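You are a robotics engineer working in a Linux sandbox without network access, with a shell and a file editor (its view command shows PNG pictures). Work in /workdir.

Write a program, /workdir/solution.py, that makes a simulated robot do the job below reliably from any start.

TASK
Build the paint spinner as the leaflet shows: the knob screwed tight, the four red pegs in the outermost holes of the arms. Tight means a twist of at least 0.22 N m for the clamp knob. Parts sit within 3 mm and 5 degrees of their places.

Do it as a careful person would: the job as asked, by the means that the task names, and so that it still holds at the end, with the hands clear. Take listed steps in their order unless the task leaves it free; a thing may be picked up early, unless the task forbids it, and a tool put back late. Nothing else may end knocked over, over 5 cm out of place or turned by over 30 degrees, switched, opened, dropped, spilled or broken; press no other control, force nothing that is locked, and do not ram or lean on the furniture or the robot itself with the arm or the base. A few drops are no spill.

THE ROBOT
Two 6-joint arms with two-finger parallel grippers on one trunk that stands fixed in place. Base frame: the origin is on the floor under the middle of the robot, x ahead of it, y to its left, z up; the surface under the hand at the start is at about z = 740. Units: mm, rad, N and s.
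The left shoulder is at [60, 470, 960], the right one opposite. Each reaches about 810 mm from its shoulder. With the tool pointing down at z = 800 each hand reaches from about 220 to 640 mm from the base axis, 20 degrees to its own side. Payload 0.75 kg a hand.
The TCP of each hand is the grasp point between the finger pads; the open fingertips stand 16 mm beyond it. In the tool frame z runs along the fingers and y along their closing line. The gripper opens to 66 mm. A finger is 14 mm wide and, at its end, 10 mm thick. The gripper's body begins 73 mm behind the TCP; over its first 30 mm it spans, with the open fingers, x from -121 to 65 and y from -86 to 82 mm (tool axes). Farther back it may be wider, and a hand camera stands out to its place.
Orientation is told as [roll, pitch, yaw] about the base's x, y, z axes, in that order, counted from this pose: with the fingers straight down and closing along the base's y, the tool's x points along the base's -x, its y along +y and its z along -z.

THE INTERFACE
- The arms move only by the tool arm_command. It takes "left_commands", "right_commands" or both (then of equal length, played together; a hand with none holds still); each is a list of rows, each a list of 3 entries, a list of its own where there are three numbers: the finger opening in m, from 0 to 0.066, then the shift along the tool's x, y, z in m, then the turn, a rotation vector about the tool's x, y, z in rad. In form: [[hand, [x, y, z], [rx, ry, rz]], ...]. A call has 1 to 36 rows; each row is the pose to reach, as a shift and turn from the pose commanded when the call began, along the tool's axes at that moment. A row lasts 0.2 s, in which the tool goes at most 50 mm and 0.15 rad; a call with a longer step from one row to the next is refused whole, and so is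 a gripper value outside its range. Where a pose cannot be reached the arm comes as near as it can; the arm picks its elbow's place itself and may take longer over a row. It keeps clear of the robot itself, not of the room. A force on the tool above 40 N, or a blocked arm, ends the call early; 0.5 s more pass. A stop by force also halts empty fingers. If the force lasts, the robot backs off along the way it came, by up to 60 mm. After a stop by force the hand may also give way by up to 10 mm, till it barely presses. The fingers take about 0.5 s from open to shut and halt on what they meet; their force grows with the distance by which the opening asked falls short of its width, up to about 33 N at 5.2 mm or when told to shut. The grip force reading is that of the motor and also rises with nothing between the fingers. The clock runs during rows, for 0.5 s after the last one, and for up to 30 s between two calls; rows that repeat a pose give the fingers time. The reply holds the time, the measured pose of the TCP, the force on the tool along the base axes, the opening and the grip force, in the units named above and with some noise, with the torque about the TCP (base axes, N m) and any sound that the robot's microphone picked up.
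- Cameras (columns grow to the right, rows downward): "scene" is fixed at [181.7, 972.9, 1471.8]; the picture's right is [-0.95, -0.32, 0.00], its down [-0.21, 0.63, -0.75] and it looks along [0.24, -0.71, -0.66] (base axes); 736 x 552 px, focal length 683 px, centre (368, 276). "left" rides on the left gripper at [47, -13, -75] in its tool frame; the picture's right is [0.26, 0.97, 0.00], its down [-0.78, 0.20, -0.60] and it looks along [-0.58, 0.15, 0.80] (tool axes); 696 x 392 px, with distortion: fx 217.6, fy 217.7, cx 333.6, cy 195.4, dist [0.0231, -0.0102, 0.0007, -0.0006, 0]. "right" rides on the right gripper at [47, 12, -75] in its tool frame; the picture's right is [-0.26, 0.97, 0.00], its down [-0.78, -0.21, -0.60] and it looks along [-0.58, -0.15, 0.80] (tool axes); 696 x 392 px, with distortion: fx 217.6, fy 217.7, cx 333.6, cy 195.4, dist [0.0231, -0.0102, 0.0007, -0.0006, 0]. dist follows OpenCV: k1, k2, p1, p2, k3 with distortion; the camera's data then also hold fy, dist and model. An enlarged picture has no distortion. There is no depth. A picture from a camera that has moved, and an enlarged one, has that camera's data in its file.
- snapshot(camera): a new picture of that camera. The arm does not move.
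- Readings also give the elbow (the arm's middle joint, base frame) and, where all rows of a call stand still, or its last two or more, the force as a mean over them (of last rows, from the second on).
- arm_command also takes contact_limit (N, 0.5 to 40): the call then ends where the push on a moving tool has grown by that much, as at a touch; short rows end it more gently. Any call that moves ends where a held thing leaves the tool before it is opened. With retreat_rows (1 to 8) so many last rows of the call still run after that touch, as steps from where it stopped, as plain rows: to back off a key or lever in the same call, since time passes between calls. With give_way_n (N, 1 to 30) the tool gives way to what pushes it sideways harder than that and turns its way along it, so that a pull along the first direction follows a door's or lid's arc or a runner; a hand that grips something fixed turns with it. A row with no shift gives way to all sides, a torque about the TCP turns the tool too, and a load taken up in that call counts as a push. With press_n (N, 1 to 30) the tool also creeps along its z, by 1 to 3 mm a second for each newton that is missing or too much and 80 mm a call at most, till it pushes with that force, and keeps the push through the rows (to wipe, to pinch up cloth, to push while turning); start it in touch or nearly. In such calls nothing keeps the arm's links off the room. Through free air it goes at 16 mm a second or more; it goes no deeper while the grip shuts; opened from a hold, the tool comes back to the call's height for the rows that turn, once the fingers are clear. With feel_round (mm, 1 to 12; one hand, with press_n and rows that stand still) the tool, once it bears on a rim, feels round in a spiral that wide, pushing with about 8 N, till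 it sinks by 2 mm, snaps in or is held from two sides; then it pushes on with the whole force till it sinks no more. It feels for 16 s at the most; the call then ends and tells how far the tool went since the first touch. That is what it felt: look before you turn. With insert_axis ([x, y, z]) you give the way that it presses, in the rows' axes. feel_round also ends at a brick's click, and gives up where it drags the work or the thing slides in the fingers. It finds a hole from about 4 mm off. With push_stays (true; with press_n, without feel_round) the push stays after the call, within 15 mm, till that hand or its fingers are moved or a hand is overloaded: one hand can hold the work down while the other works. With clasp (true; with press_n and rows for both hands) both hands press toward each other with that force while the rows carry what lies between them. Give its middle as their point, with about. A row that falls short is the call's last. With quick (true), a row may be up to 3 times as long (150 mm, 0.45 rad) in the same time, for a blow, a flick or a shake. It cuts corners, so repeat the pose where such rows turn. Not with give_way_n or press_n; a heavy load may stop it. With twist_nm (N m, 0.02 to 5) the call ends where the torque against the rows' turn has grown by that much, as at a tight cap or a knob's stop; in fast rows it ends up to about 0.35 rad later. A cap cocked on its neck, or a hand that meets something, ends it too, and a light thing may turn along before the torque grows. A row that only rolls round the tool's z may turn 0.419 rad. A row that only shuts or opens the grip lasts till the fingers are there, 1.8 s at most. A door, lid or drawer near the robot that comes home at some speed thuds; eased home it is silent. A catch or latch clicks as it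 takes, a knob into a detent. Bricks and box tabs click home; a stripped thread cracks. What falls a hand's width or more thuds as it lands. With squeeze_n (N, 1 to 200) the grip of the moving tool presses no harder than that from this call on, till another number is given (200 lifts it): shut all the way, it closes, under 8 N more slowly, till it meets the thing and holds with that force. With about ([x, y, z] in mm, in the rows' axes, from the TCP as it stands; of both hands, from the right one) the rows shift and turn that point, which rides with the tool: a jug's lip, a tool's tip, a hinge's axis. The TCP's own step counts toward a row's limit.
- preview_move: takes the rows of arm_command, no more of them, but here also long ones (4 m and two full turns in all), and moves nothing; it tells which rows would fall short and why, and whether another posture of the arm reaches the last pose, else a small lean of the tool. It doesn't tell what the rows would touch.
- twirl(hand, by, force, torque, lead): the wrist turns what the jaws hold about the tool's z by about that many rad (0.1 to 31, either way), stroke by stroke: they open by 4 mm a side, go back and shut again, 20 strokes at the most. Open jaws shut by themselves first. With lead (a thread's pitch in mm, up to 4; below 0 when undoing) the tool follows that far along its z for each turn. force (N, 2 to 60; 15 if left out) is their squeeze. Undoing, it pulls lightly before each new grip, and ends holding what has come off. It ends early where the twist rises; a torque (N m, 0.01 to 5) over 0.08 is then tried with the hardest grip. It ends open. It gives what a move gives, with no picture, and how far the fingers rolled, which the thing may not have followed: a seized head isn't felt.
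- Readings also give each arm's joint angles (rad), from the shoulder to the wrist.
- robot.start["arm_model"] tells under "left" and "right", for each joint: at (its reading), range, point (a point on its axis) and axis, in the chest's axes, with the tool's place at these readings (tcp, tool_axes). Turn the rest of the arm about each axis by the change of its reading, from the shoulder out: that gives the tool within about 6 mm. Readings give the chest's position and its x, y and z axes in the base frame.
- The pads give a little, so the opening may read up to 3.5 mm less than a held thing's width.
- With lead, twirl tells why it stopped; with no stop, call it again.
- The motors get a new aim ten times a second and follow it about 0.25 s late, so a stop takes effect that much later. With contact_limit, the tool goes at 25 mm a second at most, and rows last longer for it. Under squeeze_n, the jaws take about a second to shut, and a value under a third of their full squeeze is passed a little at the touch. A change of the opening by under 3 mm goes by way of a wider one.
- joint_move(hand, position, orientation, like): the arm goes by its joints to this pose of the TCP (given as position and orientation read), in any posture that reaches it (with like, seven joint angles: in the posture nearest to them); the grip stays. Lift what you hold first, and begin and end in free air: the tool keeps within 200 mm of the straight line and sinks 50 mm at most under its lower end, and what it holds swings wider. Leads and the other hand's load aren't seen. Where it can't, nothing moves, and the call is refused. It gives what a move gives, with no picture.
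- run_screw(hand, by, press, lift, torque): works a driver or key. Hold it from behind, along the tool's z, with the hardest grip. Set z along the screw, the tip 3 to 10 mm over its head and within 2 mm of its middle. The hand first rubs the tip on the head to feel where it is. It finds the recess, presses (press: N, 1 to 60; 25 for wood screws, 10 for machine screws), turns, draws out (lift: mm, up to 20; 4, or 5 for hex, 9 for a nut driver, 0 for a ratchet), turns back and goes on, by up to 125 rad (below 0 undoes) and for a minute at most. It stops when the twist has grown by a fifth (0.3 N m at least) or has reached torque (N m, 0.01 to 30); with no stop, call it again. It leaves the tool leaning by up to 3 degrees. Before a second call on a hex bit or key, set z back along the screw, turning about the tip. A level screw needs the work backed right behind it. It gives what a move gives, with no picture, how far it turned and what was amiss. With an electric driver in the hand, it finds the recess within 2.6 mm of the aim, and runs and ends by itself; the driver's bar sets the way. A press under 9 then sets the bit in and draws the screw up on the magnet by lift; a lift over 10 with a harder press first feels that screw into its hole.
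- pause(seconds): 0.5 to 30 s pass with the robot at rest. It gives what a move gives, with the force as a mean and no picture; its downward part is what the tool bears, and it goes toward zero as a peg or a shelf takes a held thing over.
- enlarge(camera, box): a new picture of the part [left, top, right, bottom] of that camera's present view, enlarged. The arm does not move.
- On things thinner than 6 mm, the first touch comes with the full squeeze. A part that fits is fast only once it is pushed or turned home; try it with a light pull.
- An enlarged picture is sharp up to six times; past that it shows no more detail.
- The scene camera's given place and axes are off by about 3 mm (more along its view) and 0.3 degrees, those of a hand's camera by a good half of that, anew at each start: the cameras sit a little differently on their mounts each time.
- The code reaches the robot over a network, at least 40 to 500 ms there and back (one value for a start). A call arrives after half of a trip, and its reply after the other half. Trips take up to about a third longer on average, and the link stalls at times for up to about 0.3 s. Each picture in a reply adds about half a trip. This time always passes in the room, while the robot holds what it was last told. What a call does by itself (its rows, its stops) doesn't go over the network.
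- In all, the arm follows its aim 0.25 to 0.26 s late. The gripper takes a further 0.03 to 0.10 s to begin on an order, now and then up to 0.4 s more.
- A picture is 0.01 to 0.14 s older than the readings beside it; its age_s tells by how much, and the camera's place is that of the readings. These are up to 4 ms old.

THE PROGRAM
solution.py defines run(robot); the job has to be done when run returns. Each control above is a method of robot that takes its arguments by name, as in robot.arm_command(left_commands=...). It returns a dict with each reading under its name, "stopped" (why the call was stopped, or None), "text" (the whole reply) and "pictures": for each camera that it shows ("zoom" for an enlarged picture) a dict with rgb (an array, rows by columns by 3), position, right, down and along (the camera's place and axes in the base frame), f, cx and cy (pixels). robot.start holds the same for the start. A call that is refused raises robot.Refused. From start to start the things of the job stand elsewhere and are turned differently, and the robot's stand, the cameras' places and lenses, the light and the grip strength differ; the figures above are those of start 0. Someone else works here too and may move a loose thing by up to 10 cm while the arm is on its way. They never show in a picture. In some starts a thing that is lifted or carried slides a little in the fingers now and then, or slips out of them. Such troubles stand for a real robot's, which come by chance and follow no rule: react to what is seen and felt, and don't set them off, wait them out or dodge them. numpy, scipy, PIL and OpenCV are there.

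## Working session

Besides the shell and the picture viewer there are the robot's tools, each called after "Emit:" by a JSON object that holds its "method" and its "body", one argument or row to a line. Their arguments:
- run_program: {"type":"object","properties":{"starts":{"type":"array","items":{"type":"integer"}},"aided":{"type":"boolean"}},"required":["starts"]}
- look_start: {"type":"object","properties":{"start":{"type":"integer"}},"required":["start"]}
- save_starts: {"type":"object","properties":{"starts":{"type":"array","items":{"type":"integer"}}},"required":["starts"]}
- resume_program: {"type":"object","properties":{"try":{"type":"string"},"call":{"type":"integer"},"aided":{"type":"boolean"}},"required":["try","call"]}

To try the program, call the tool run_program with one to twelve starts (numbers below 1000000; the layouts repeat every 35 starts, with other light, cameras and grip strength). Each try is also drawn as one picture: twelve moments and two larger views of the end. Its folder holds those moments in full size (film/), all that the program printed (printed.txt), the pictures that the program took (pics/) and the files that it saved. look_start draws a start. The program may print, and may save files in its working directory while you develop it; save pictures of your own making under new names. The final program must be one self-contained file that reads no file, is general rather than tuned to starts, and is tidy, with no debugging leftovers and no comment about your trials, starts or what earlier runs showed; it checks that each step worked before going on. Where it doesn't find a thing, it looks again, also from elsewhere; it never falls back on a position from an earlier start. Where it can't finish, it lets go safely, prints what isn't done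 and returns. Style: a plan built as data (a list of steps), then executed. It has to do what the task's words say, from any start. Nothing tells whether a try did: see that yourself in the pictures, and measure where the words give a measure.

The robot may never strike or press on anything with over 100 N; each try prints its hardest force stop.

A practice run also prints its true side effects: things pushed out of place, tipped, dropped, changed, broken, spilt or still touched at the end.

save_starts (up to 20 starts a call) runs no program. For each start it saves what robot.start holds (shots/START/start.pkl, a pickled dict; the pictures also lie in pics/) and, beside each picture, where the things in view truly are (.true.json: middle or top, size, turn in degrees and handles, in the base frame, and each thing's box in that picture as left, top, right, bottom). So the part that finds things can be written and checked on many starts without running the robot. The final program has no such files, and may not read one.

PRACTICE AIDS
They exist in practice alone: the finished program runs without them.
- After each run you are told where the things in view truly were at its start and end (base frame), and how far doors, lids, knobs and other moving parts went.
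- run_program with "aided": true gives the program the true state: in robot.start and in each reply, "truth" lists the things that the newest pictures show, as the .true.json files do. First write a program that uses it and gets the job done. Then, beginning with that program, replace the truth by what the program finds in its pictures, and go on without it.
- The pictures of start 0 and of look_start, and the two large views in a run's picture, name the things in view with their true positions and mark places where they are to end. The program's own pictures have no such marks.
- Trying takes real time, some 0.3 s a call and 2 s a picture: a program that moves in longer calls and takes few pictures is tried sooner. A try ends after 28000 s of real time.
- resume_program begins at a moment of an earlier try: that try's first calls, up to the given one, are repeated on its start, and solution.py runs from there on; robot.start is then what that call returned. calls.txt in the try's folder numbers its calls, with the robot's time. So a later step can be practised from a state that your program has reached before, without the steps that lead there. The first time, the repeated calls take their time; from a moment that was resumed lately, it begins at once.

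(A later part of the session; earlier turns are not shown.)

```bash
cd /workdir && cat src/m_builder.py
```

```text
# ---------------------------------------------------------------- the steps

TIGHT = 0.35
STROKE = 2.4


@dataclasses.dataclass(frozen=True)
class Seat:
    """A part's place: on which part and where in that one's axes, how far above it the two
    first meet, the ways it may be turned, and what is to be seen of that part if not all of it."""
    part: str
    on: str
    at: tuple
    depth: float
    yaws: tuple = (0.0,)
    sight: str = ""


class Builder(Hands):
    """The steps of the job.  One hand works on the spinner; the other passes it parts and holds the arms still."""

    def __init__(self, robot):
        super().__init__(robot)
        self.worker, self.coming = None, []

    def carry(self, thing, pick, put):
        self.take(thing, pick)
        self.lift()
        self.stand(put)

    def put_aside(self, thing, keep_out, depth=0):
        """Moves a loose part out of the way, to where the working hand can take it later."""
        onward = {grip: cost for grip, cost in any_grip(thing.name, [self.worker]).items() if cost < 0.3}
        _, pick, put = stopover(thing, onward, self.arms, self.but(thing), [] if thing.name == "bowl" else self.coming,
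                                keep_out, HANDOVER * (1, self.worker.sign))
        if not pick.grip or pick.blockers and depth > 1:
            raise Trouble(f"the {thing.name} cannot be put aside")
        if pick.blockers:
            self.clear_for(pick, keep_out, depth + 1)
            self.put_aside(thing, keep_out, depth + 1)
        else:
            self.carry(thing, pick, put)

    def clear_for(self, pick, keep_out=(), depth=0):
        for thing in pick.blockers:
            self.put_aside(thing, [*keep_out, hand_points(pick.grip.arm, pick.tool, pick.grip.opening)], depth)

    def make_room(self):
        """Has the foot stand where both hands reach it, with room round it for the bowl."""
        self.find_lost()
        foot = self.named("foot")
        self.worker = min(self.arms, key=lambda arm: norm(SHOULDER[arm.side] - self.named("bowl").at))
        site, blockers = choose_site(foot, self.worker, self.but(foot))
        self.coming = [Thing("bowl", shifted(site, 22 * UP))]
        fixed = [thing for thing in self.things if not thing.loose] + self.coming
        blockers += [thing for thing in self.but(foot, self.named("bowl"), *blockers)
                     if thing.loose and plan_gap(site[:3, 3], thing.skin) < 260
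                     and cheapest(thing.T, any_grip(thing.name, self.arms), fixed, True).cost > 2.5]
        for thing in sorted(blockers, key=lambda thing: -thing.shape.size):
            self.put_aside(thing, [np.vstack([foot.skin, apply(site, foot.shape.skin)])])
        if norm(site[:2, 3] - foot.at[:2]) > 1:
            self.slide(foot, site[:3, 3])
        else:
            self.find(foot)
        if norm(site[:2, 3] - foot.at[:2]) > 15:
            raise Trouble("the foot is not where it should be")
        foot.T, foot.loose = upright(*foot.at[:2], BOARD_Z), False

    def slide(self, foot, site):
        """Draws the foot over the board by its boss, without bearing down on it."""
        way = np.r_[site[:2] - foot.at[:2], 0]
        pick = cheapest(foot.T, any_grip("foot", self.arms), self.but(foot), way=way)
        if not pick.grip:
            raise Trouble("the foot is out of reach")
        self.clear_for(pick, [np.vstack([foot.skin, foot.skin + way])])
        self.take(foot, pick)
        arm = pick.grip.arm
        goal = arm.T[:3, 3] + np.r_[site[:2] - foot.at[:2], 0]
        for _ in range(int(norm(way) / 10) + 12):
            short = np.r_[goal[:2] - arm.T[:2, 3], 0]
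            if norm(short) < 6:
                break
            ease = np.clip(0.25 * (arm.force[2] + 3), -2, 4) * (arm.T[2, 3] < goal[2] + 4)
            arm.nudge(min(norm(short), 10) * unit(short) + ease * UP)
        self.let_go()
        self.check_resting(foot, self.picture(arm, foot, foot.at))

    def ways_onto(self, seat):
        """The grips that can hold a part on its seat, each with the best way to do so."""
        parent = self.named(seat.on)
        others = [thing for thing in self.but(parent) if thing.name != seat.part or not thing.loose]
        goals = [parent.T @ upright(*seat.at, yaw) for yaw in seat.yaws]
        if seat.part == "peg":
            hole = goals[0][:3, 3]
            ends = seatings("peg", goals, [self.worker], others, functools.partial(peg_sight, hole, unit(hole - parent.at)))
        else:
            ends = seatings(seat.part, goals, self.arms, others)
        if not ends:
            raise Trouble(f"no hand reaches the place of the {seat.part}")
        return ends

    def next_move(self, seat, offers):
        """Which part to pick up for a seat and how, and where to stand it first if no one grip serves at both ends.
        What has fallen into the bowl comes first, while there is most room for the fingers."""
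        picks = {thing: cheapest(thing.T, offers, self.but(thing), True)
                 for thing in self.things if thing.name == seat.part and thing.loose}
        site = self.named(seat.on).at
        for thing in sorted(picks, key=lambda thing: (thing.at[2] < BOARD_Z + 20, picks[thing].cost, norm(thing.at - site))):
            if picks[thing].cost > min(offers.values()) + MOVE_COST:
                cost, first, stop = stopover(thing, offers, self.arms, self.but(thing))
                if cost + MOVE_COST < picks[thing].cost:
                    return thing, first, stop
            if picks[thing].grip:
                return thing, picks[thing], None
        raise Trouble(f"the {seat.part} is out of reach")

    def uncover(self, name):
        """If such a part has fallen into the bowl, turns the crossed arms till a hand can get down to it."""
        under = [thing for thing in self.things if thing.name == name and self.in_bowl(thing.at) and thing.at[2] < BOARD_Z + 50]
        rotor = [thing for thing in self.things if thing.name in ROTOR and not thing.loose]
        for thing in under if self.named("orange arm") in rotor else ():
            for _ in range(6):
                turn = best_turn(thing, self.arms, self.but(thing, *rotor), rotor)
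                if turn is None:
                    break
                if abs(turn) < 0.01:
                    return
                self.push_rotor(np.clip(turn, -0.9, 0.9), rotor)

    def push_rotor(self, turn, rotor):
        """Turns the rotor by pushing on the side of an arm with the shut fingertips."""
        arm, axis, way = self.worker, self.named("blue arm").T, np.sign(turn)
        paths = [[axis @ pose(rot_z(k * np.pi / 2 + a)) @ tool_pose((58, -14.4 * way, 8.5), yaw) @ pose(p=-PAD)
                  for a in np.linspace(-0.17 * way, turn, int(abs(turn) / 0.035) + 6)] for k in range(4) for yaw in (0, np.pi)]
        path = min(paths, key=lambda path: max(arm.strain(T) for T in path[::3] + path[-1:]))
        self.travel(arm, shifted(path[0], 70 * UP))
        arm.fingers(0, squeeze_n=200)
        arm.settle(shifted(path[0], 14 * UP), 1.5, 3)
        arm.settle(path[0], 1.5, 3, 4)
        arm.follow(path)
        arm.move(path[-5], 3)
        arm.move(shifted(arm.T, 60 * UP), 10)
        for thing in rotor:
            thing.T = axis @ pose(rot_z(turn)) @ inv(axis) @ thing.T
        self.look_at_rotor()

    def fit_part(self, seat):
        """Brings a part to its seat."""
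        if self.named("foot").loose:
            self.make_room()
        self.find_lost()
        for _ in range(8):
            self.uncover(seat.part)
            ends = self.ways_onto(seat)
            thing, pick, stop = self.next_move(seat, {grip: end.cost for grip, end in ends.items()})
            if sits(thing.T, self.place_of(seat)):
                thing.T, thing.loose = turned_like(self.place_of(seat), np.eye(4), thing.T, 0.0), False
            elif pick.blockers:
                self.clear_for(pick)
            elif stop:
                self.carry(thing, pick, stop)
            else:
                self.take(thing, pick)
                self.lift()
                self.seat(seat, ends[pick.grip])
            if not thing.loose:
                self.coming = []
                return
        raise Trouble(f"the {seat.part} could not be brought to its place")

    def empty_holes(self, seats):
        """Looks at each hole, from several sides if need be, and for any peg that has come out;
        gives the seats that are empty or, before those, any at which a peg stands askew."""
        middle, unseen, empty, views = self.named("hub").at + 45 * UP, list(seats), [], []
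        unsure = [thing for thing in self.things if thing.name == "peg" and (thing.lost or thing.at[2] > middle[2] - 25)]
        while unseen and len(views) < 4:
            views += self.lookout(middle, views, [self.worker]) or [self.snapshot(self.worker)]
            view = self.closeup(self.worker, middle, 115)
            if self.locate(KNOB_HOME, [view], turn=0.8) is None:
                continue
            for seat in [seat for seat in unseen if view.shows(apply(self.place_of(seat), [20 * UP]))[0]]:
                place = self.place_of(seat)
                if view.redness(place) < 0.2:
                    unseen.remove(seat)
                    empty.append(seat)
                elif unsure:
                    peg = min(unsure, key=lambda peg: norm(peg.at - place[:3, 3]))
                    near = self.closeup(self.worker, apply(place, 15 * UP), 50)
                    if self.seen_on(seat, peg, near, self.recheck(seat, near, place)):
                        unseen.remove(seat)
                        unsure.remove(peg)
        for peg in unsure:
            peg.loose = peg.lost = True
        self.find_lost()
        blocked = [seat for seat in unseen for peg in unsure if norm(peg.at - self.place_of(seat)[:3, 3]) < 30]
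        if unseen and not blocked + empty:
            raise Trouble("not all the holes can be made out")
        return blocked or empty

    def fit_pegs(self, seats):
        """Fills the holes, the most awkward first, till a look shows a peg in each."""
        for _ in range(10):
            empty = self.empty_holes(seats)
            if not empty:
                return
            self.fit_part(max(empty, key=lambda seat: min(end.cost for end in self.ways_onto(seat).values())))
        raise Trouble("the pegs do not stay in")

    def look_at_rotor(self):
        """Measures how the crossed arms stand; they turn freely."""
        arm, hub = self.worker, self.named("hub")
        self.travel(arm, self.over_knob(0.0, 135))
        arm.fingers(WIDE_OPEN)
        if self.locate(KNOB_HOME, [self.closeup(arm, hub.at + 40 * UP, 115)], turn=0.8) is None:
            raise Trouble("the arms are not seen")

    def over_knob(self, roll, height):
        """The working hand straight over the hub, its wrist rolled by this much."""
        at = self.named("hub").at
        return tool_pose(at + height * UP, heading(at - SHOULDER[self.worker.side]) - roll)

    def brake_pose(self):
        """Where the other hand, astride the bowl's wall, stands in the way of the arms, and the way outward
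        from there; None if an arm is where the finger has to go."""
        arm, bowl, options = self.worker.partner, self.named("bowl"), []
        home = heading(SHOULDER[arm.side] - bowl.at)
        for turn, way in itertools.product(np.arange(-0.6, 0.61, 0.075), (-1, 1)):
            tip = apply(bowl.T, 48 * UP) + 84 * rot_z(home + turn)[:, 0]
            T = tool_pose(tip, home + turn + np.pi, 0.67) @ pose(rot_z(way * np.pi / 2)) @ pose(p=(-2.5, -way * 33, -16))
            points = hand_points(arm, T, WIDE_OPEN)
            room = min(self.named(name).gap(points) for name in ("blue arm", "orange arm"))
            options.append((arm.strain(T) + turn ** 2 + (8 / max(room, 0.1)) ** 2 + (way == arm.sign), T, rot_z(home + turn)[:, 0]))
        cost, T, out = min(options, key=lambda option: option[0])
        return (T, out) if cost < 12 else None

    def reach_knob(self, roll):
        """Puts the open fingers round the knob; gives the hand's pose."""
        arm = self.worker
        arm.move(self.over_knob(roll, 110))
        self.locate(KNOB_HOME, [self.closeup(arm, self.named("knob").at, 60)])
        arm.fingers(46)
        arm.settle(self.over_knob(roll, 66), speed=6)
        return self.over_knob(roll, 66)

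    def leave_knob(self):
        self.worker.fingers(50, squeeze_n=200)
        self.worker.move(shifted(self.worker.T, 60 * UP), 10, free=False)

    def make_way_for_brake(self):
        """Turns the rotor by its knob till the other hand can get between the arms."""
        for _ in range(4):
            self.look_at_rotor()
            found = self.brake_pose()
            if found:
                return found
            self.reach_knob(-0.3)
            self.worker.fingers(0, squeeze_n=15)
            self.roll(0.6, 0.04, 3.0)
            self.leave_knob()
        raise Trouble("the other hand cannot reach the arms")

    def roll(self, by, step, sink=0.0, **options):
        """Rolls the working hand about its own axis; gives how far it went."""
        arm, count = self.worker, int(abs(by) / step) + 1
        before = arm.q[5]
        arm.send([[arm.opening / 1000, [0, 0, sink * s / 1000], [0, 0, by * s]] for s in np.arange(1, count + 1) / count], **options)
        return arm.q[5] - before

    def tighten(self):
        """Screws the knob home in strokes while the other hand stops the arms, then pulls it tight."""
        arm, helper, knob, hub = self.worker, self.worker.partner, self.named("knob"), self.named("hub")
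        brake, out = self.make_way_for_brake()
        centre = self.reach_knob(np.clip(wrap(heading(hub.at - SHOULDER[arm.side]) - heading(-out)), -0.9, 0.9) - STROKE / 2)
        helper.fingers(WIDE_OPEN)
        self.travel(helper, shifted(brake, 90 * UP + 150 * out), alone=False)
        helper.move(shifted(brake, 90 * UP + 30 * out), 15)
        helper.settle(shifted(brake, 40 * UP), tries=2)
        helper.settle(brake, 1.0, 3, 5)
        helper.relax()
        try:
            self.screw(centre, brake)
        finally:
            self.leave_knob()
            helper.move(shifted(brake, 60 * UP), 8, free=False)
            helper.move(shifted(brake, 90 * UP + 150 * out), 15)
        knob.T = self.place_of(KNOB_HOME)
        self.look_at_rotor()
        arm.move(self.over_knob(0.0, 95), 15)
        self.check_seated(arm, knob, KNOB_HOME, knob.T)

    def screw(self, centre, brake):
        arm, helper = self.worker, self.worker.partner
        first = arm.joints(centre)[5]

        def regrip(squeeze):
            arm.fingers(46)
            self.roll(first - arm.q[5], 0.4)
            if norm(arm.T[:3, 3] - centre[:3, 3]) > 1.0:
                arm.settle(centre, tries=3)
                arm.relax()
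            if abs(helper.T[2, 3] - brake[2, 3]) > 2:
                helper.nudge(0.5 * (brake[2, 3] - helper.T[2, 3]) * UP)
            arm.fingers(0, squeeze_n=squeeze)
            if abs(arm.width - 33) > 4:
                raise Trouble("the knob is not between the fingers")

        short = 0
        for stroke in range(26):
            regrip(15)
            sink = 3.0 if stroke < 2 else 0.0
            short = short + 1 if self.roll(STROKE, 0.25, sink, twist_nm=0.2) < 1.0 else 0
            if short == 2:
                break
        else:
            raise Trouble("the knob does not come home")
        firm = 0
        for _ in range(6):
            regrip(200)
            self.roll(1.0, 0.03, twist_nm=TIGHT)
            firm = firm + 1 if "torque" in (arm.stopped or "") else 0
            if firm == 2:
                return
        raise Trouble("the knob does not get tight")

    def withdraw(self):
        for arm in self.arms:
            self.park(arm)

    def free_hand(self):
        """Sets down what is still in the fingers; where it comes to rest has to be seen."""
        if not self.held:
            return
        thing, arm = self.held, self.grip.arm
        thing.lost = True
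        if arm.fingers(0, squeeze_n=200) < 1.2:
            thing.T, self.held = arm.T @ self.in_hand, None
            arm.move(shifted(arm.T, 30 * UP), 10)
            return
        tool = turned_like(thing.T, inv(self.in_hand), arm.T, 0.0)
        if arm.T[2, 3] > tool[2, 3] + 30 or not thing.on_bench:
            arm.move(shifted(arm.T, 40 * UP), 3, free=False)
            tool = stopover(thing, any_grip(thing.name, self.arms), self.arms, self.but(thing), held=self.grip)[2].tool
            if tool is None:
                raise Trouble(f"there is no room to set the {thing.name} down")
            self.travel(arm, shifted(tool, 50 * UP), sag=30)
        self.lower(tool, 40, 3)
        self.let_go()

    def give_up(self):
        """Leaves the bench safe: nothing in the fingers and the hands away."""
        for action in (self.free_hand, self.withdraw):
            with contextlib.suppress(Trouble, self.robot.Refused):
                action()


KNOB_HOME = Seat("knob", "orange arm", (0, 0, 12), 0)
PLAN = [
    ("find the parts", Builder.survey),
    ("stand the foot within reach", Builder.make_room),
    ("put the bowl on the foot", Builder.fit_part, Seat("bowl", "foot", (0, 0, 22), 14)),
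    ("put the bearing on the spindle", Builder.fit_part, Seat("bearing", "foot", (0, 0, 36), 26, sight="spindle")),
    ("put the hub on the bearing", Builder.fit_part, Seat("hub", "foot", (0, 0, 40), 22, sight="spindle")),
    ("lay the blue arm on the hub", Builder.fit_part, Seat("blue arm", "hub", (0, 0, 30), 23, (0, np.pi / 2))),
    ("lay the orange arm across it", Builder.fit_part, Seat("orange arm", "blue arm", (0, 0, 0), 17, (np.pi / 2,))),
    ("set the knob on the stud", Builder.fit_part, Seat("knob", "orange arm", (0, 0, 19), 4)),
    ("screw the knob tight", Builder.tighten),
    ("put the pegs in the outermost holes", Builder.fit_pegs,
     [Seat("peg", arm, (x, 0, 1), 11) for arm in ("blue arm", "orange arm") for x in (-92, 92)]),
    ("take the hands away", Builder.withdraw),
]


def run(robot):
    builder = Builder(robot)
    for number, (title, action, *details) in enumerate(PLAN):
        for _ in range(8):
            try:
                builder.free_hand()
                action(builder, *details)
                break
            except (Trouble, robot.Refused) as trouble:
                print(f"{title}: {trouble}")
        else:
            builder.give_up()
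            print("not done:", "; ".join(step[0] for step in PLAN[number:]))
            return
```

```bash
cd /workdir && cat src/k_bench.py && cat dev/trace.py dev/extra.py dev/rec.py
```

```text
# ---------------------------------------------------------------- looking and moving about

CONTENTS = ("board", "holder", "foot", "bowl", "blue arm", "orange arm", "hub", "knob", "bearing") + 4 * ("peg",)
ROTOR = ("hub", "blue arm", "orange arm", "knob", "peg")
LEAFLET_ON_BOARD = pose(rot_y(-0.941), (200, -3, -6))
# Tool poses (x, y, z, yaw, lean) from which the bench is first pictured.
SURVEY = {
    "left": [(300, 560, 1000, 0, 0.15), (420, 520, 1000, 0, 0.5), (400, 250, 980, -0.2, 0.5), (280, 250, 1000, 0.5, 0.1),
             (300, 60, 960, -0.9, 0.1), (430, 90, 960, -0.5, 0.45), (400, 200, 940, -1.7, 0), (520, 260, 940, -2.6, -0.3)],
    "right": [(290, -350, 1000, 0, 0.15), (430, -330, 1000, -0.2, 0.5), (480, -250, 950, -1.0, 0.1),
              (290, -170, 1000, -0.3, 0.15), (430, -90, 960, 0.4, 0.5), (300, -60, 960, 0.9, 0.1), (420, -220, 940, 1.7, 0),
              (580, -230, 930, 2.7, -0.4)],
}
SEEN = 0.45
ASKEW = (3, 3, 3, 0.1, 0.1, 0.1)
AT_A_GLANCE = (2, 2, 1, 0.02, 0.02, 0.02)


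class Bench:
    """The two arms, what is known of the things before them, and the part in hand."""

    def __init__(self, robot):
        self.robot = robot
        self.arms = left, right = Arm(robot, "left"), Arm(robot, "right")
        left.partner, right.partner = right, left
        self.things = []
        self.held = self.grip = self.in_hand = None

    def named(self, name):
        return next(thing for thing in self.things if thing.name == name)

    def but(self, *these):
        return [thing for thing in self.things if thing not in these]

    def travel(self, arm, goal, alone=True, sag=0.0):
        """Takes a hand up, over the things and down to goal; the other one first gets out of its way."""
        if alone:
            self.park(arm.partner)
        load, speed = hand_skin(arm.sign, round(arm.width))[::3], 35.0
        laden = self.held and self.grip.arm is arm
        if laden:
            load, speed = np.vstack([load, apply(self.in_hand, self.held.shape.skin)]), 15.0
        start, leaflet = arm.T, [thing for thing in self.things if thing.name == "leaflet"]
        swept = np.vstack([apply(T, load[::5]) for T in [start] + arm.line(start, goal, 45)])
        top = BODY_EDGE[1] + 15 if swept[:, 0].min() < BODY_EDGE[0] + 40 else BOARD_Z + 45
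        top = max([top] + [thing.skin[:, 2].max() for thing in self.but(self.held, *leaflet)
                           if plan_gap(swept, thing.skin).min() < 40])
        drop = max(T[2, 3] - apply(T, load)[:, 2].min() for T in [start] + arm.line(start, goal, 45))
        up, over = (shifted(T, max(0.0, top + 18 + sag + drop - T[2, 3]) * UP) for T in (start, goal))
        for back in (0, 50, 100, 150):
            stops = [start, up] + [shifted(T, (-back, 0, 0)) for T in (up, over) if back] + [over, goal]
            legs = [arm.line(a, b, speed) for a, b in zip(stops, stops[1:])]
            if all(thing.gap(apply(T, load)) > 6 for thing in leaflet for leg in legs[1:-1] for T in leg[:-1]):
                break
        arm.follow(sum(legs, []))
        if not laden:
            arm.resync()

    def park(self, arm):
        rest = tool_pose((260, arm.sign * 520, 1030))
        if norm(arm.T[:3, 3] - rest[:3, 3]) > 40:
            self.travel(arm, rest, alone=False)

    def snapshot(self, arm):
        return View(self.robot.snapshot(camera=arm.side)["pictures"][arm.side], arm)

    def closeup(self, arm, centres, radius):
        """An enlarged picture of the surroundings of some points."""
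        lens = self.robot.start["pictures"][arm.side]
        size = np.array(lens["rgb"].shape[1::-1])
        local = apply(inv(arm.T @ arm.mount), centres).reshape(-1, 3)
        pixels, span = local[:, :2] / local[:, 2:] * lens["f"] + (lens["cx"], lens["cy"]), radius / local[:, 2:] * lens["f"]
        low, high = np.clip((pixels - span).min(0), 0, size), np.clip((pixels + span).max(0), 0, size)
        half = size / 2 * np.clip(((high - low) / size).max(), 1 / 6, 1)
        middle = np.clip((low + high) / 2, half, size - half)
        box = [int(x) for x in np.r_[middle - half, middle + half]]
        return View(self.robot.enlarge(camera=arm.side, box=box)["pictures"]["zoom"], arm)

    def screens(self, thing):
        """The things that may hide some of this one."""
        return [(other.shape, other.T) for other in self.but(self.held) if other.name not in ("board", "leaflet", thing.name)
                and norm(other.at - thing.at) < other.shape.size + thing.shape.size + 120]

    def stances(self, thing):
        """How a thing may stand at its place, on the board, on the table or across the edge: poses and spreads."""
        T = upright(*thing.at[:2], BOARD_Z, heading(thing.T[:3, 0]))
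        flat, found = (6, 6, 1.5, 0.008, 0.008, 0.15), []
        if thing.name == "board":
            return [(T, flat)]
        board = self.named("board")
        local = apply(inv(board.T), T[:3, 3])
        beyond = abs(local[:2]) - board.shape.skin[:, :2].max(0)
        out, past = board.T[:3, beyond.argmax()] * np.sign(local[beyond.argmax()]), beyond.max()
        extent = (thing.shape.skin[thing.shape.skin[:, 2] < 2] @ T[:3, :3].T @ out).max()
        if past < 4:
            found.append((T, flat))
        if -4 < past < extent + 2 and extent > 10:
            edge = pose(p=T[:3, 3] - past * out)
            tilt = np.arcsin((BOARD_Z - TABLE_Z) / (max(past, 0) + extent))
            found.append((edge @ pose(rot(tilt * np.cross(UP, out))) @ inv(edge) @ T, (6, 6, 2.5, 0.06, 0.06, 0.15)))
        if -extent < past < 4 and 10 < extent < 30:
            found += [(corner, ASKEW) for corner in tipped(T, 0.22) if corner[:3, 2] @ out > 0.1]
        if past > min(extent - 4, 15):
            found.append((shifted(T, (TABLE_Z - BOARD_Z) * UP), flat))
        return found

    def fit_resting(self, thing, views, reach):
        """Fits a thing that rests near where it is thought to be; gives its pose and the support for it."""
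        if not thing.on_bench:
            level = inv(thing.T) @ pose(p=thing.skin.mean(0))
            return fit(views, thing.shape, thing.T, ASKEW, self.screens(thing), reach, 0.15 * thing.lying, level)
        period = KINDS[thing.name].period
        turn = 0.0 if not period else period / 2 if period < 2 else min(0.07, reach / thing.shape.radius)
        return max((fit(views, thing.shape, T, spread, self.screens(thing), reach, turn) for T, spread in self.stances(thing)),
                   key=lambda found: found[1])

    def search(self, thing, views, guesses):
        """Of the guesses, the one that fits best and is no other thing: its merit and its pose."""
        best = (0.0, guesses[0][1])
        for score, T in sorted(guesses, key=lambda guess: -guess[0]):
            trial = Thing(thing.name, T)
            near = [view for view in views if view.shows(apply(T, [(0, 0, KINDS[thing.name].level)]), 5)[0]]
            near = sorted(views if thing.shape.size > 200 else near, key=lambda view: -norm(view.eye - trial.at))
            if near and score > best[0]:
                trial.T, support = self.fit_resting(trial, near if thing.shape.size > 200 else near[-4:], 6)
                body = np.vstack([trial.skin, trial.skin.mean(0)])
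                if all(other.gap(body) > -3 for other in self.but(thing) if other.name not in ("board", "leaflet")):
                    best = max(best, (score * support, trial.T), key=lambda found: found[0])
        return best

    def lookout(self, point, before, arms):
        """Pictures a point from close by and above, from another side than the views before."""
        options = []
        for arm, yaw, lean in itertools.product(arms, np.arange(12) * np.pi / 6, (-0.55, -0.3, 0.0, 0.3, 0.5)):
            T = tool_pose((0, 0, 0), yaw, lean)
            T = shifted(T, point - apply(T, (-20, 0, 180)))
            T[2, 3] = max(T[2, 3], 915)
            eye = apply(T, arm.mount[:3, 3])
            same = sum(np.exp(-norm(eye - view.eye) / 70) for view in before)
            options.append((0.3 * arm.strain(T) + (angle(eye - point, UP) / 0.6) ** 2 + 3 * same, arm, T))
        for cost, arm, T in sorted(options, key=lambda option: option[0]):
            if cost < np.inf and crowding(hand_points(arm, T, WIDE_OPEN), self.things)[0] < 0.1:
                self.travel(arm, T)
                arm.fingers(WIDE_OPEN)
                view = self.snapshot(arm)
                view.screens = [(thing.shape, thing.T) for thing in self.things if thing.name in HOLDS and not thing.loose]
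                return [view]
        return []

    def in_bowl(self, point):
        """Whether a point lies over the floor of the bowl, once that is on the foot."""
        return any(bowl.name == "bowl" and not bowl.loose and norm(point[:2] - bowl.at[:2]) < 125 for bowl in self.things)

    def guesses(self, thing, views, point):
        """How a part may have come to rest round a point: on the bench or in the bowl, upright or not."""
        reach, found = 130 + thing.shape.radius, []
        area = (*(point[:2] - reach), *(point[:2] + reach))
        floors = [(BOARD_Z, False), (BOARD_Z, True), (TABLE_Z, True)]
        floors += [(bowl.at[2] + 3, lying) for bowl in self.but(thing) if bowl.name == "bowl" and not bowl.loose
                   for lying in (False, True)]
        for floor, lying in floors:
            if not lying or thing.name in ROLLERS:
                found += [(score, T) for score, T in candidates(views, thing.name, area, 5, floor, lying)
                          if self.in_bowl(T[:3, 3]) == (floor > BOARD_Z)]
        return found + [(0.8, T) for T in slanting_bars(views, thing.name, area)] if symmetry(thing.name) else found

    def bears_out(self, view, thing, T):
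        """Whether one picture by itself shows a part at T."""
        support = fit([view], thing.shape, T, AT_A_GLANCE, self.screens(Thing(thing.name, T)), 3)[1]
        return support > SEEN and (thing.name != "peg" or view.redness(T) > 0.4)

    def spot(self, thing, views, point):
        """The pose in which the views show a part, at its last place or round a point; None if they do not."""
        merit, T = 0.0, thing.T
        if not thing.on_bench and len(views) > 1 and norm(point[:2] - thing.at[:2]) < 30:
            T, merit = max((self.fit_resting(Thing(thing.name, T), views, 8) for T in tipped(thing.T)), key=lambda f: f[1])
        if merit < 0.6 or not self.bears_out(views[-1], thing, T):
            merit, T = self.search(thing, views, self.guesses(thing, views, point))
        return T if merit > SEEN else None

    def find(self, thing):
        """Looks for a thing at its last place and round it, from several sides, and then all over the bench,
        till two pictures agree on where it is."""
        grid = [np.array([x, y, BOARD_Z]) for x in (320, 470, 620) for y in steps(-400, 680, 180)]
        last, views = np.r_[thing.at[:2], min(thing.at[2], 830)], []
        thing.lost = True
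        for point in 4 * [last] + sorted(grid, key=lambda point: norm(point - last)):
            for _ in range(3):
                views = views[-3:] + self.lookout(point, views, self.arms)
                T = self.spot(thing, views, point)
                if T is None:
                    break
                point = T[:3, 3]
                if sum(self.bears_out(view, thing, T) for view in views) > 1:
                    thing.T, thing.lost = T, False
                    return
        raise Trouble(f"the {thing.name} is nowhere to be seen")

    def find_lost(self):
        for thing in self.things:
            if thing.lost:
                self.find(thing)

    def survey(self):
        """Pictures the bench, calibrates the hands and finds everything."""
        views = []
        for arm in self.arms:
            self.park(arm)
        for shift in (0, 35, -35):
            for arm in self.arms:
                for x, y, z, yaw, lean in SURVEY[arm.side]:
                    arm.move(tool_pose((x - abs(shift), y + shift, z), yaw + shift / 150, lean), 35)
                    views.append(self.snapshot(arm))
                self.park(arm)
            if calibrate(self.arms, views):
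                break
        else:
            raise Trouble("the hands' pictures do not agree")
        self.things, missing = [], []
        guesses = {name: candidates(views, name, BENCH, CONTENTS.count(name) + 3) for name in set(CONTENTS)}
        for name in CONTENTS:
            thing = Thing(name, np.eye(4), loose=name in HOLDS)
            merit, thing.T = self.search(thing, views, guesses[name])
            (self.things if merit > SEEN or name == "board" else missing).append(thing)
        leaflet = Thing("leaflet", self.named("board").T @ LEAFLET_ON_BOARD)
        T, support = fit(views, leaflet.shape, leaflet.T, (2, 12, 8, 0.02, 0.01, 0.02), reach=16)
        self.things.append(Thing("leaflet", T) if support > SEEN else leaflet)
        for thing in missing:
            self.find(thing)
            self.things.append(thing)


# ---- dev tracing
np.set_printoptions(precision=1,suppress=True,linewidth=200)
_T0=_time.time();_depth=[0];_R=[None];_FITS=[]
def _show(x):
    if isinstance(x,Thing): return '%s%s'%(x.name,x.at.round())
    if isinstance(x,Reach): return '%s%d/%.2f(%.1f)@%s'%(x.grip.arm.side[0],x.grip.along,x.grip.lean,x.cost,x.T[:2,3].round()) if x.grip else 'NONE'
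    if isinstance(x,Seat): return x.part+str(x.at)
    if isinstance(x,(float,np.floating)): return '%.2f'%x
    if isinstance(x,(bool,np.bool_,int)): return str(x)
    return ''
_OUT=[]
def _log(*a):
    if not _OUT: _OUT.append(open('trace.txt','w'))
    print('%4d %4.0f'%(_R[0].n,_R[0].t),' '*_depth[0],*a,file=_OUT[0],flush=True)
def _wrap(cls,name,after=None):
    f=getattr(cls,name)
    def g(self,*a,**k):
        if not after: _log(name,*[s for s in map(_show,a) if s])
        _depth[0]+=1
        try: r=f(self,*a,**k)
        except Trouble as e:
            if not getattr(e,'told',0): e.told=1;_log('TROUBLE',e)
            raise
        finally: _depth[0]-=1
        if after: _log(name,after(self,r,*a))
        return r
    setattr(cls,name,g)
def _truth(name,at):
    name=name.replace('spindle','foot').replace('collar','bowl');t=[t for t in (_R[0].truth or []) if name.split()[0] in t['name'] and ('holder' in t['name'])==(name=='holder')]
    if not t: return None
    return min(t,key=lambda t:norm(np.array(t['centre'][:2])-at[:2]))
def _err(name,T):
    t=_truth(name,T[:3,3])
    if not t or name in('board','leaflet'): return ''
    c=apply(T,(0,0,SHAPES[name.replace('collar','bowl')].skin[:,2].max()/2))
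    return 'err%s t%.0f'%(c-t['centre'],t['tilt'])
_fit=fit
def fit(views,shape,guess,*a,**k):
    T,s=_fit(views,shape,guess,*a,**k);name=([n for n in SHAPES if SHAPES[n] is shape] or ['?'])[0]
    _FITS.append((_R[0].n,name,guess,T,s,[getattr(v,'n',0) for v in views]))
    if _VERB[0] and name!='?': _log('  fit',name,'%.2f'%s,'d',T[:3,3]-guess[:3,3],'tilt %.1f'%np.degrees(angle(T[:3,2],UP)),_err(name,T))
    return T,s
_VERB=[0];_vinit=View.__init__
def _vi(self,*a): _vinit(self,*a);self.n=_R[0].n
View.__init__=_vi
for _n in('find','take','stand','seat','put_aside','slide','fit_part','tighten','make_room','look_at_rotor','check_seated','screw','line_up','empty_holes','free_hand','ease_in','lookout','push_rotor'): _wrap(Builder,_n)
def _surveyed(s,r):
    _VERB[0]=1;_pk.dump([(a.offsets,a.flex,a.mount) for a in s.arms],open('calib.pkl','wb'))
    return 'cpu %.0f '%_time.process_time()+' '.join(map(_show,s.things))
_wrap(Builder,'survey',_surveyed)
_sits=sits
def sits(T,target):
    r=_sits(T,target);_log('sits',r,(inv(target)@T)[:3,3],'tilt %.1f'%np.degrees(angle(T[:3,2],target[:3,2])));return r
_wrap(Builder,'lower',lambda s,r,tool,*a:'off %s F %s w %.1f'%(s.grip.arm.T[:3,3]-tool[:3,3],s.grip.arm.force,s.grip.arm.width))
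_wrap(Builder,'roll',lambda s,r,by,*a:'%.2f of %.2f M %s z %.1f %s'%(r,by,s.worker.reply[s.worker.side+'_moment'][2],s.worker.T[2,3],(s.worker.stopped or '')[:20]))
_wrap(Builder,'seen_on',lambda s,r,seat,thing,view,target:'%s colour %.2f'%(r,view.redness(target)))
_move=Arm.move
def _mv(self,goal,speed=30.0,free=True):
    T0=self.T;_move(self,goal,speed,free)
    if speed==1.5: _log('   step',goal[:3,3]-T0[:3,3],'went',self.T[:3,3]-T0[:3,3],'w %.1f'%self.width)
Arm.move=_mv
PLAN=[(t,getattr(Builder,f.__name__),*a) for t,f,*a in PLAN]
_run=run
def run(robot):
    _R[0]=robot=Recorder(robot)
    try: _run(robot)
    except Exception: print(_tb.format_exc()[-900:]);_log(_tb.format_exc())
    finally: _log('END cpu %.0f real %.0f rss %d'%(_time.process_time(),_time.time()-_T0,__import__('resource').getrusage(0).ru_maxrss/1000));robot.save();_pk.dump(_FITS,open('fits.pkl','wb'))


# ---- dev: extra practice once the job is done
_GENTLE=[0];_fingers=Arm.fingers
def _fing(self,opening,**k):
    if _GENTLE[0] and opening==0 and not k: k=dict(squeeze_n=2)
    return _fingers(self,opening,**k)
Arm.fingers=_fing
def _state(self):
    return [(t['centre'],t['tilt']) for t in (self.robot.truth or []) if t['name']=='carrier peg']
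def _extra(self,seats):
    _log('NATURAL DONE',_state(self));print('natural done at',self.robot.t,_state(self))
PLAN.insert(len(PLAN)-1,('extra',_extra,PLAN[-2][2]))


# ---- dev recorder; REPLAY=(folder, n) repeats the first n replies of that try (use with resume_program call=n)
import pickle as _pk, traceback as _tb, time as _time, os as _os
REPLAY=None
def _pack(r): return dict(r,pictures={c:dict(p,rgb=cv2.imencode('.png',p['rgb'],[cv2.IMWRITE_PNG_COMPRESSION,1])[1]) for c,p in (r.get('pictures') or {}).items()})
def _unpack(r): return dict(r,pictures={c:dict(p,rgb=cv2.imdecode(p['rgb'],1) if p['rgb'].ndim<3 else p['rgb']) for c,p in (r.get('pictures') or {}).items()})
def _read(path):
    for p in [path]+[path+str(k) for k in range(1,40)]:
        if not _os.path.exists(p): return
        f=open(p,'rb')
        while True:
            try: x=_pk.load(f)
            except EOFError: break
            yield from (x if isinstance(x,list) else [x])
class Recorder:
    def __init__(s,robot):
        s.r=robot;s.Refused=robot.Refused;s.warned=False;s.start=robot.start;s.upto=0;s.part=0;s.t=0
        if REPLAY: s.old=_read(f'/workdir/runs/{REPLAY[0]}/log.pkl');s.upto=REPLAY[1];s.start=_unpack(next(s.old)[2])
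        s.f=open('log.pkl','wb');_pk.dump(('start',{},_pack(s.start)),s.f);s.n=0;s.truth=s.start.get('truth')
    def __getattr__(s,name):
        def call(**kw):
            if s.n<s.upto:
                n,k,r=next(s.old);r=_unpack(r)
                if (n!=name or sorted(k)!=sorted(kw)) and not s.warned: s.warned=True;print('REPLAY MISMATCH at',s.n+1,n,name)
                for key in kw:
                    if key.endswith('_commands') and key in k: kw[key][:]=k[key]
                kw=k
            else: r=getattr(s.r,name)(**kw)
            s.n+=1;_pk.dump((name,kw,_pack(r)),s.f);s.t=r.get('time_s',s.t)
            if s.f.tell()>30e6: s.f.close();s.part+=1;s.f=open('log.pkl%d'%s.part,'wb')
            if r.get('truth'): s.truth=r['truth']
            return r
        return call
    def save(s): s.f.close()
```

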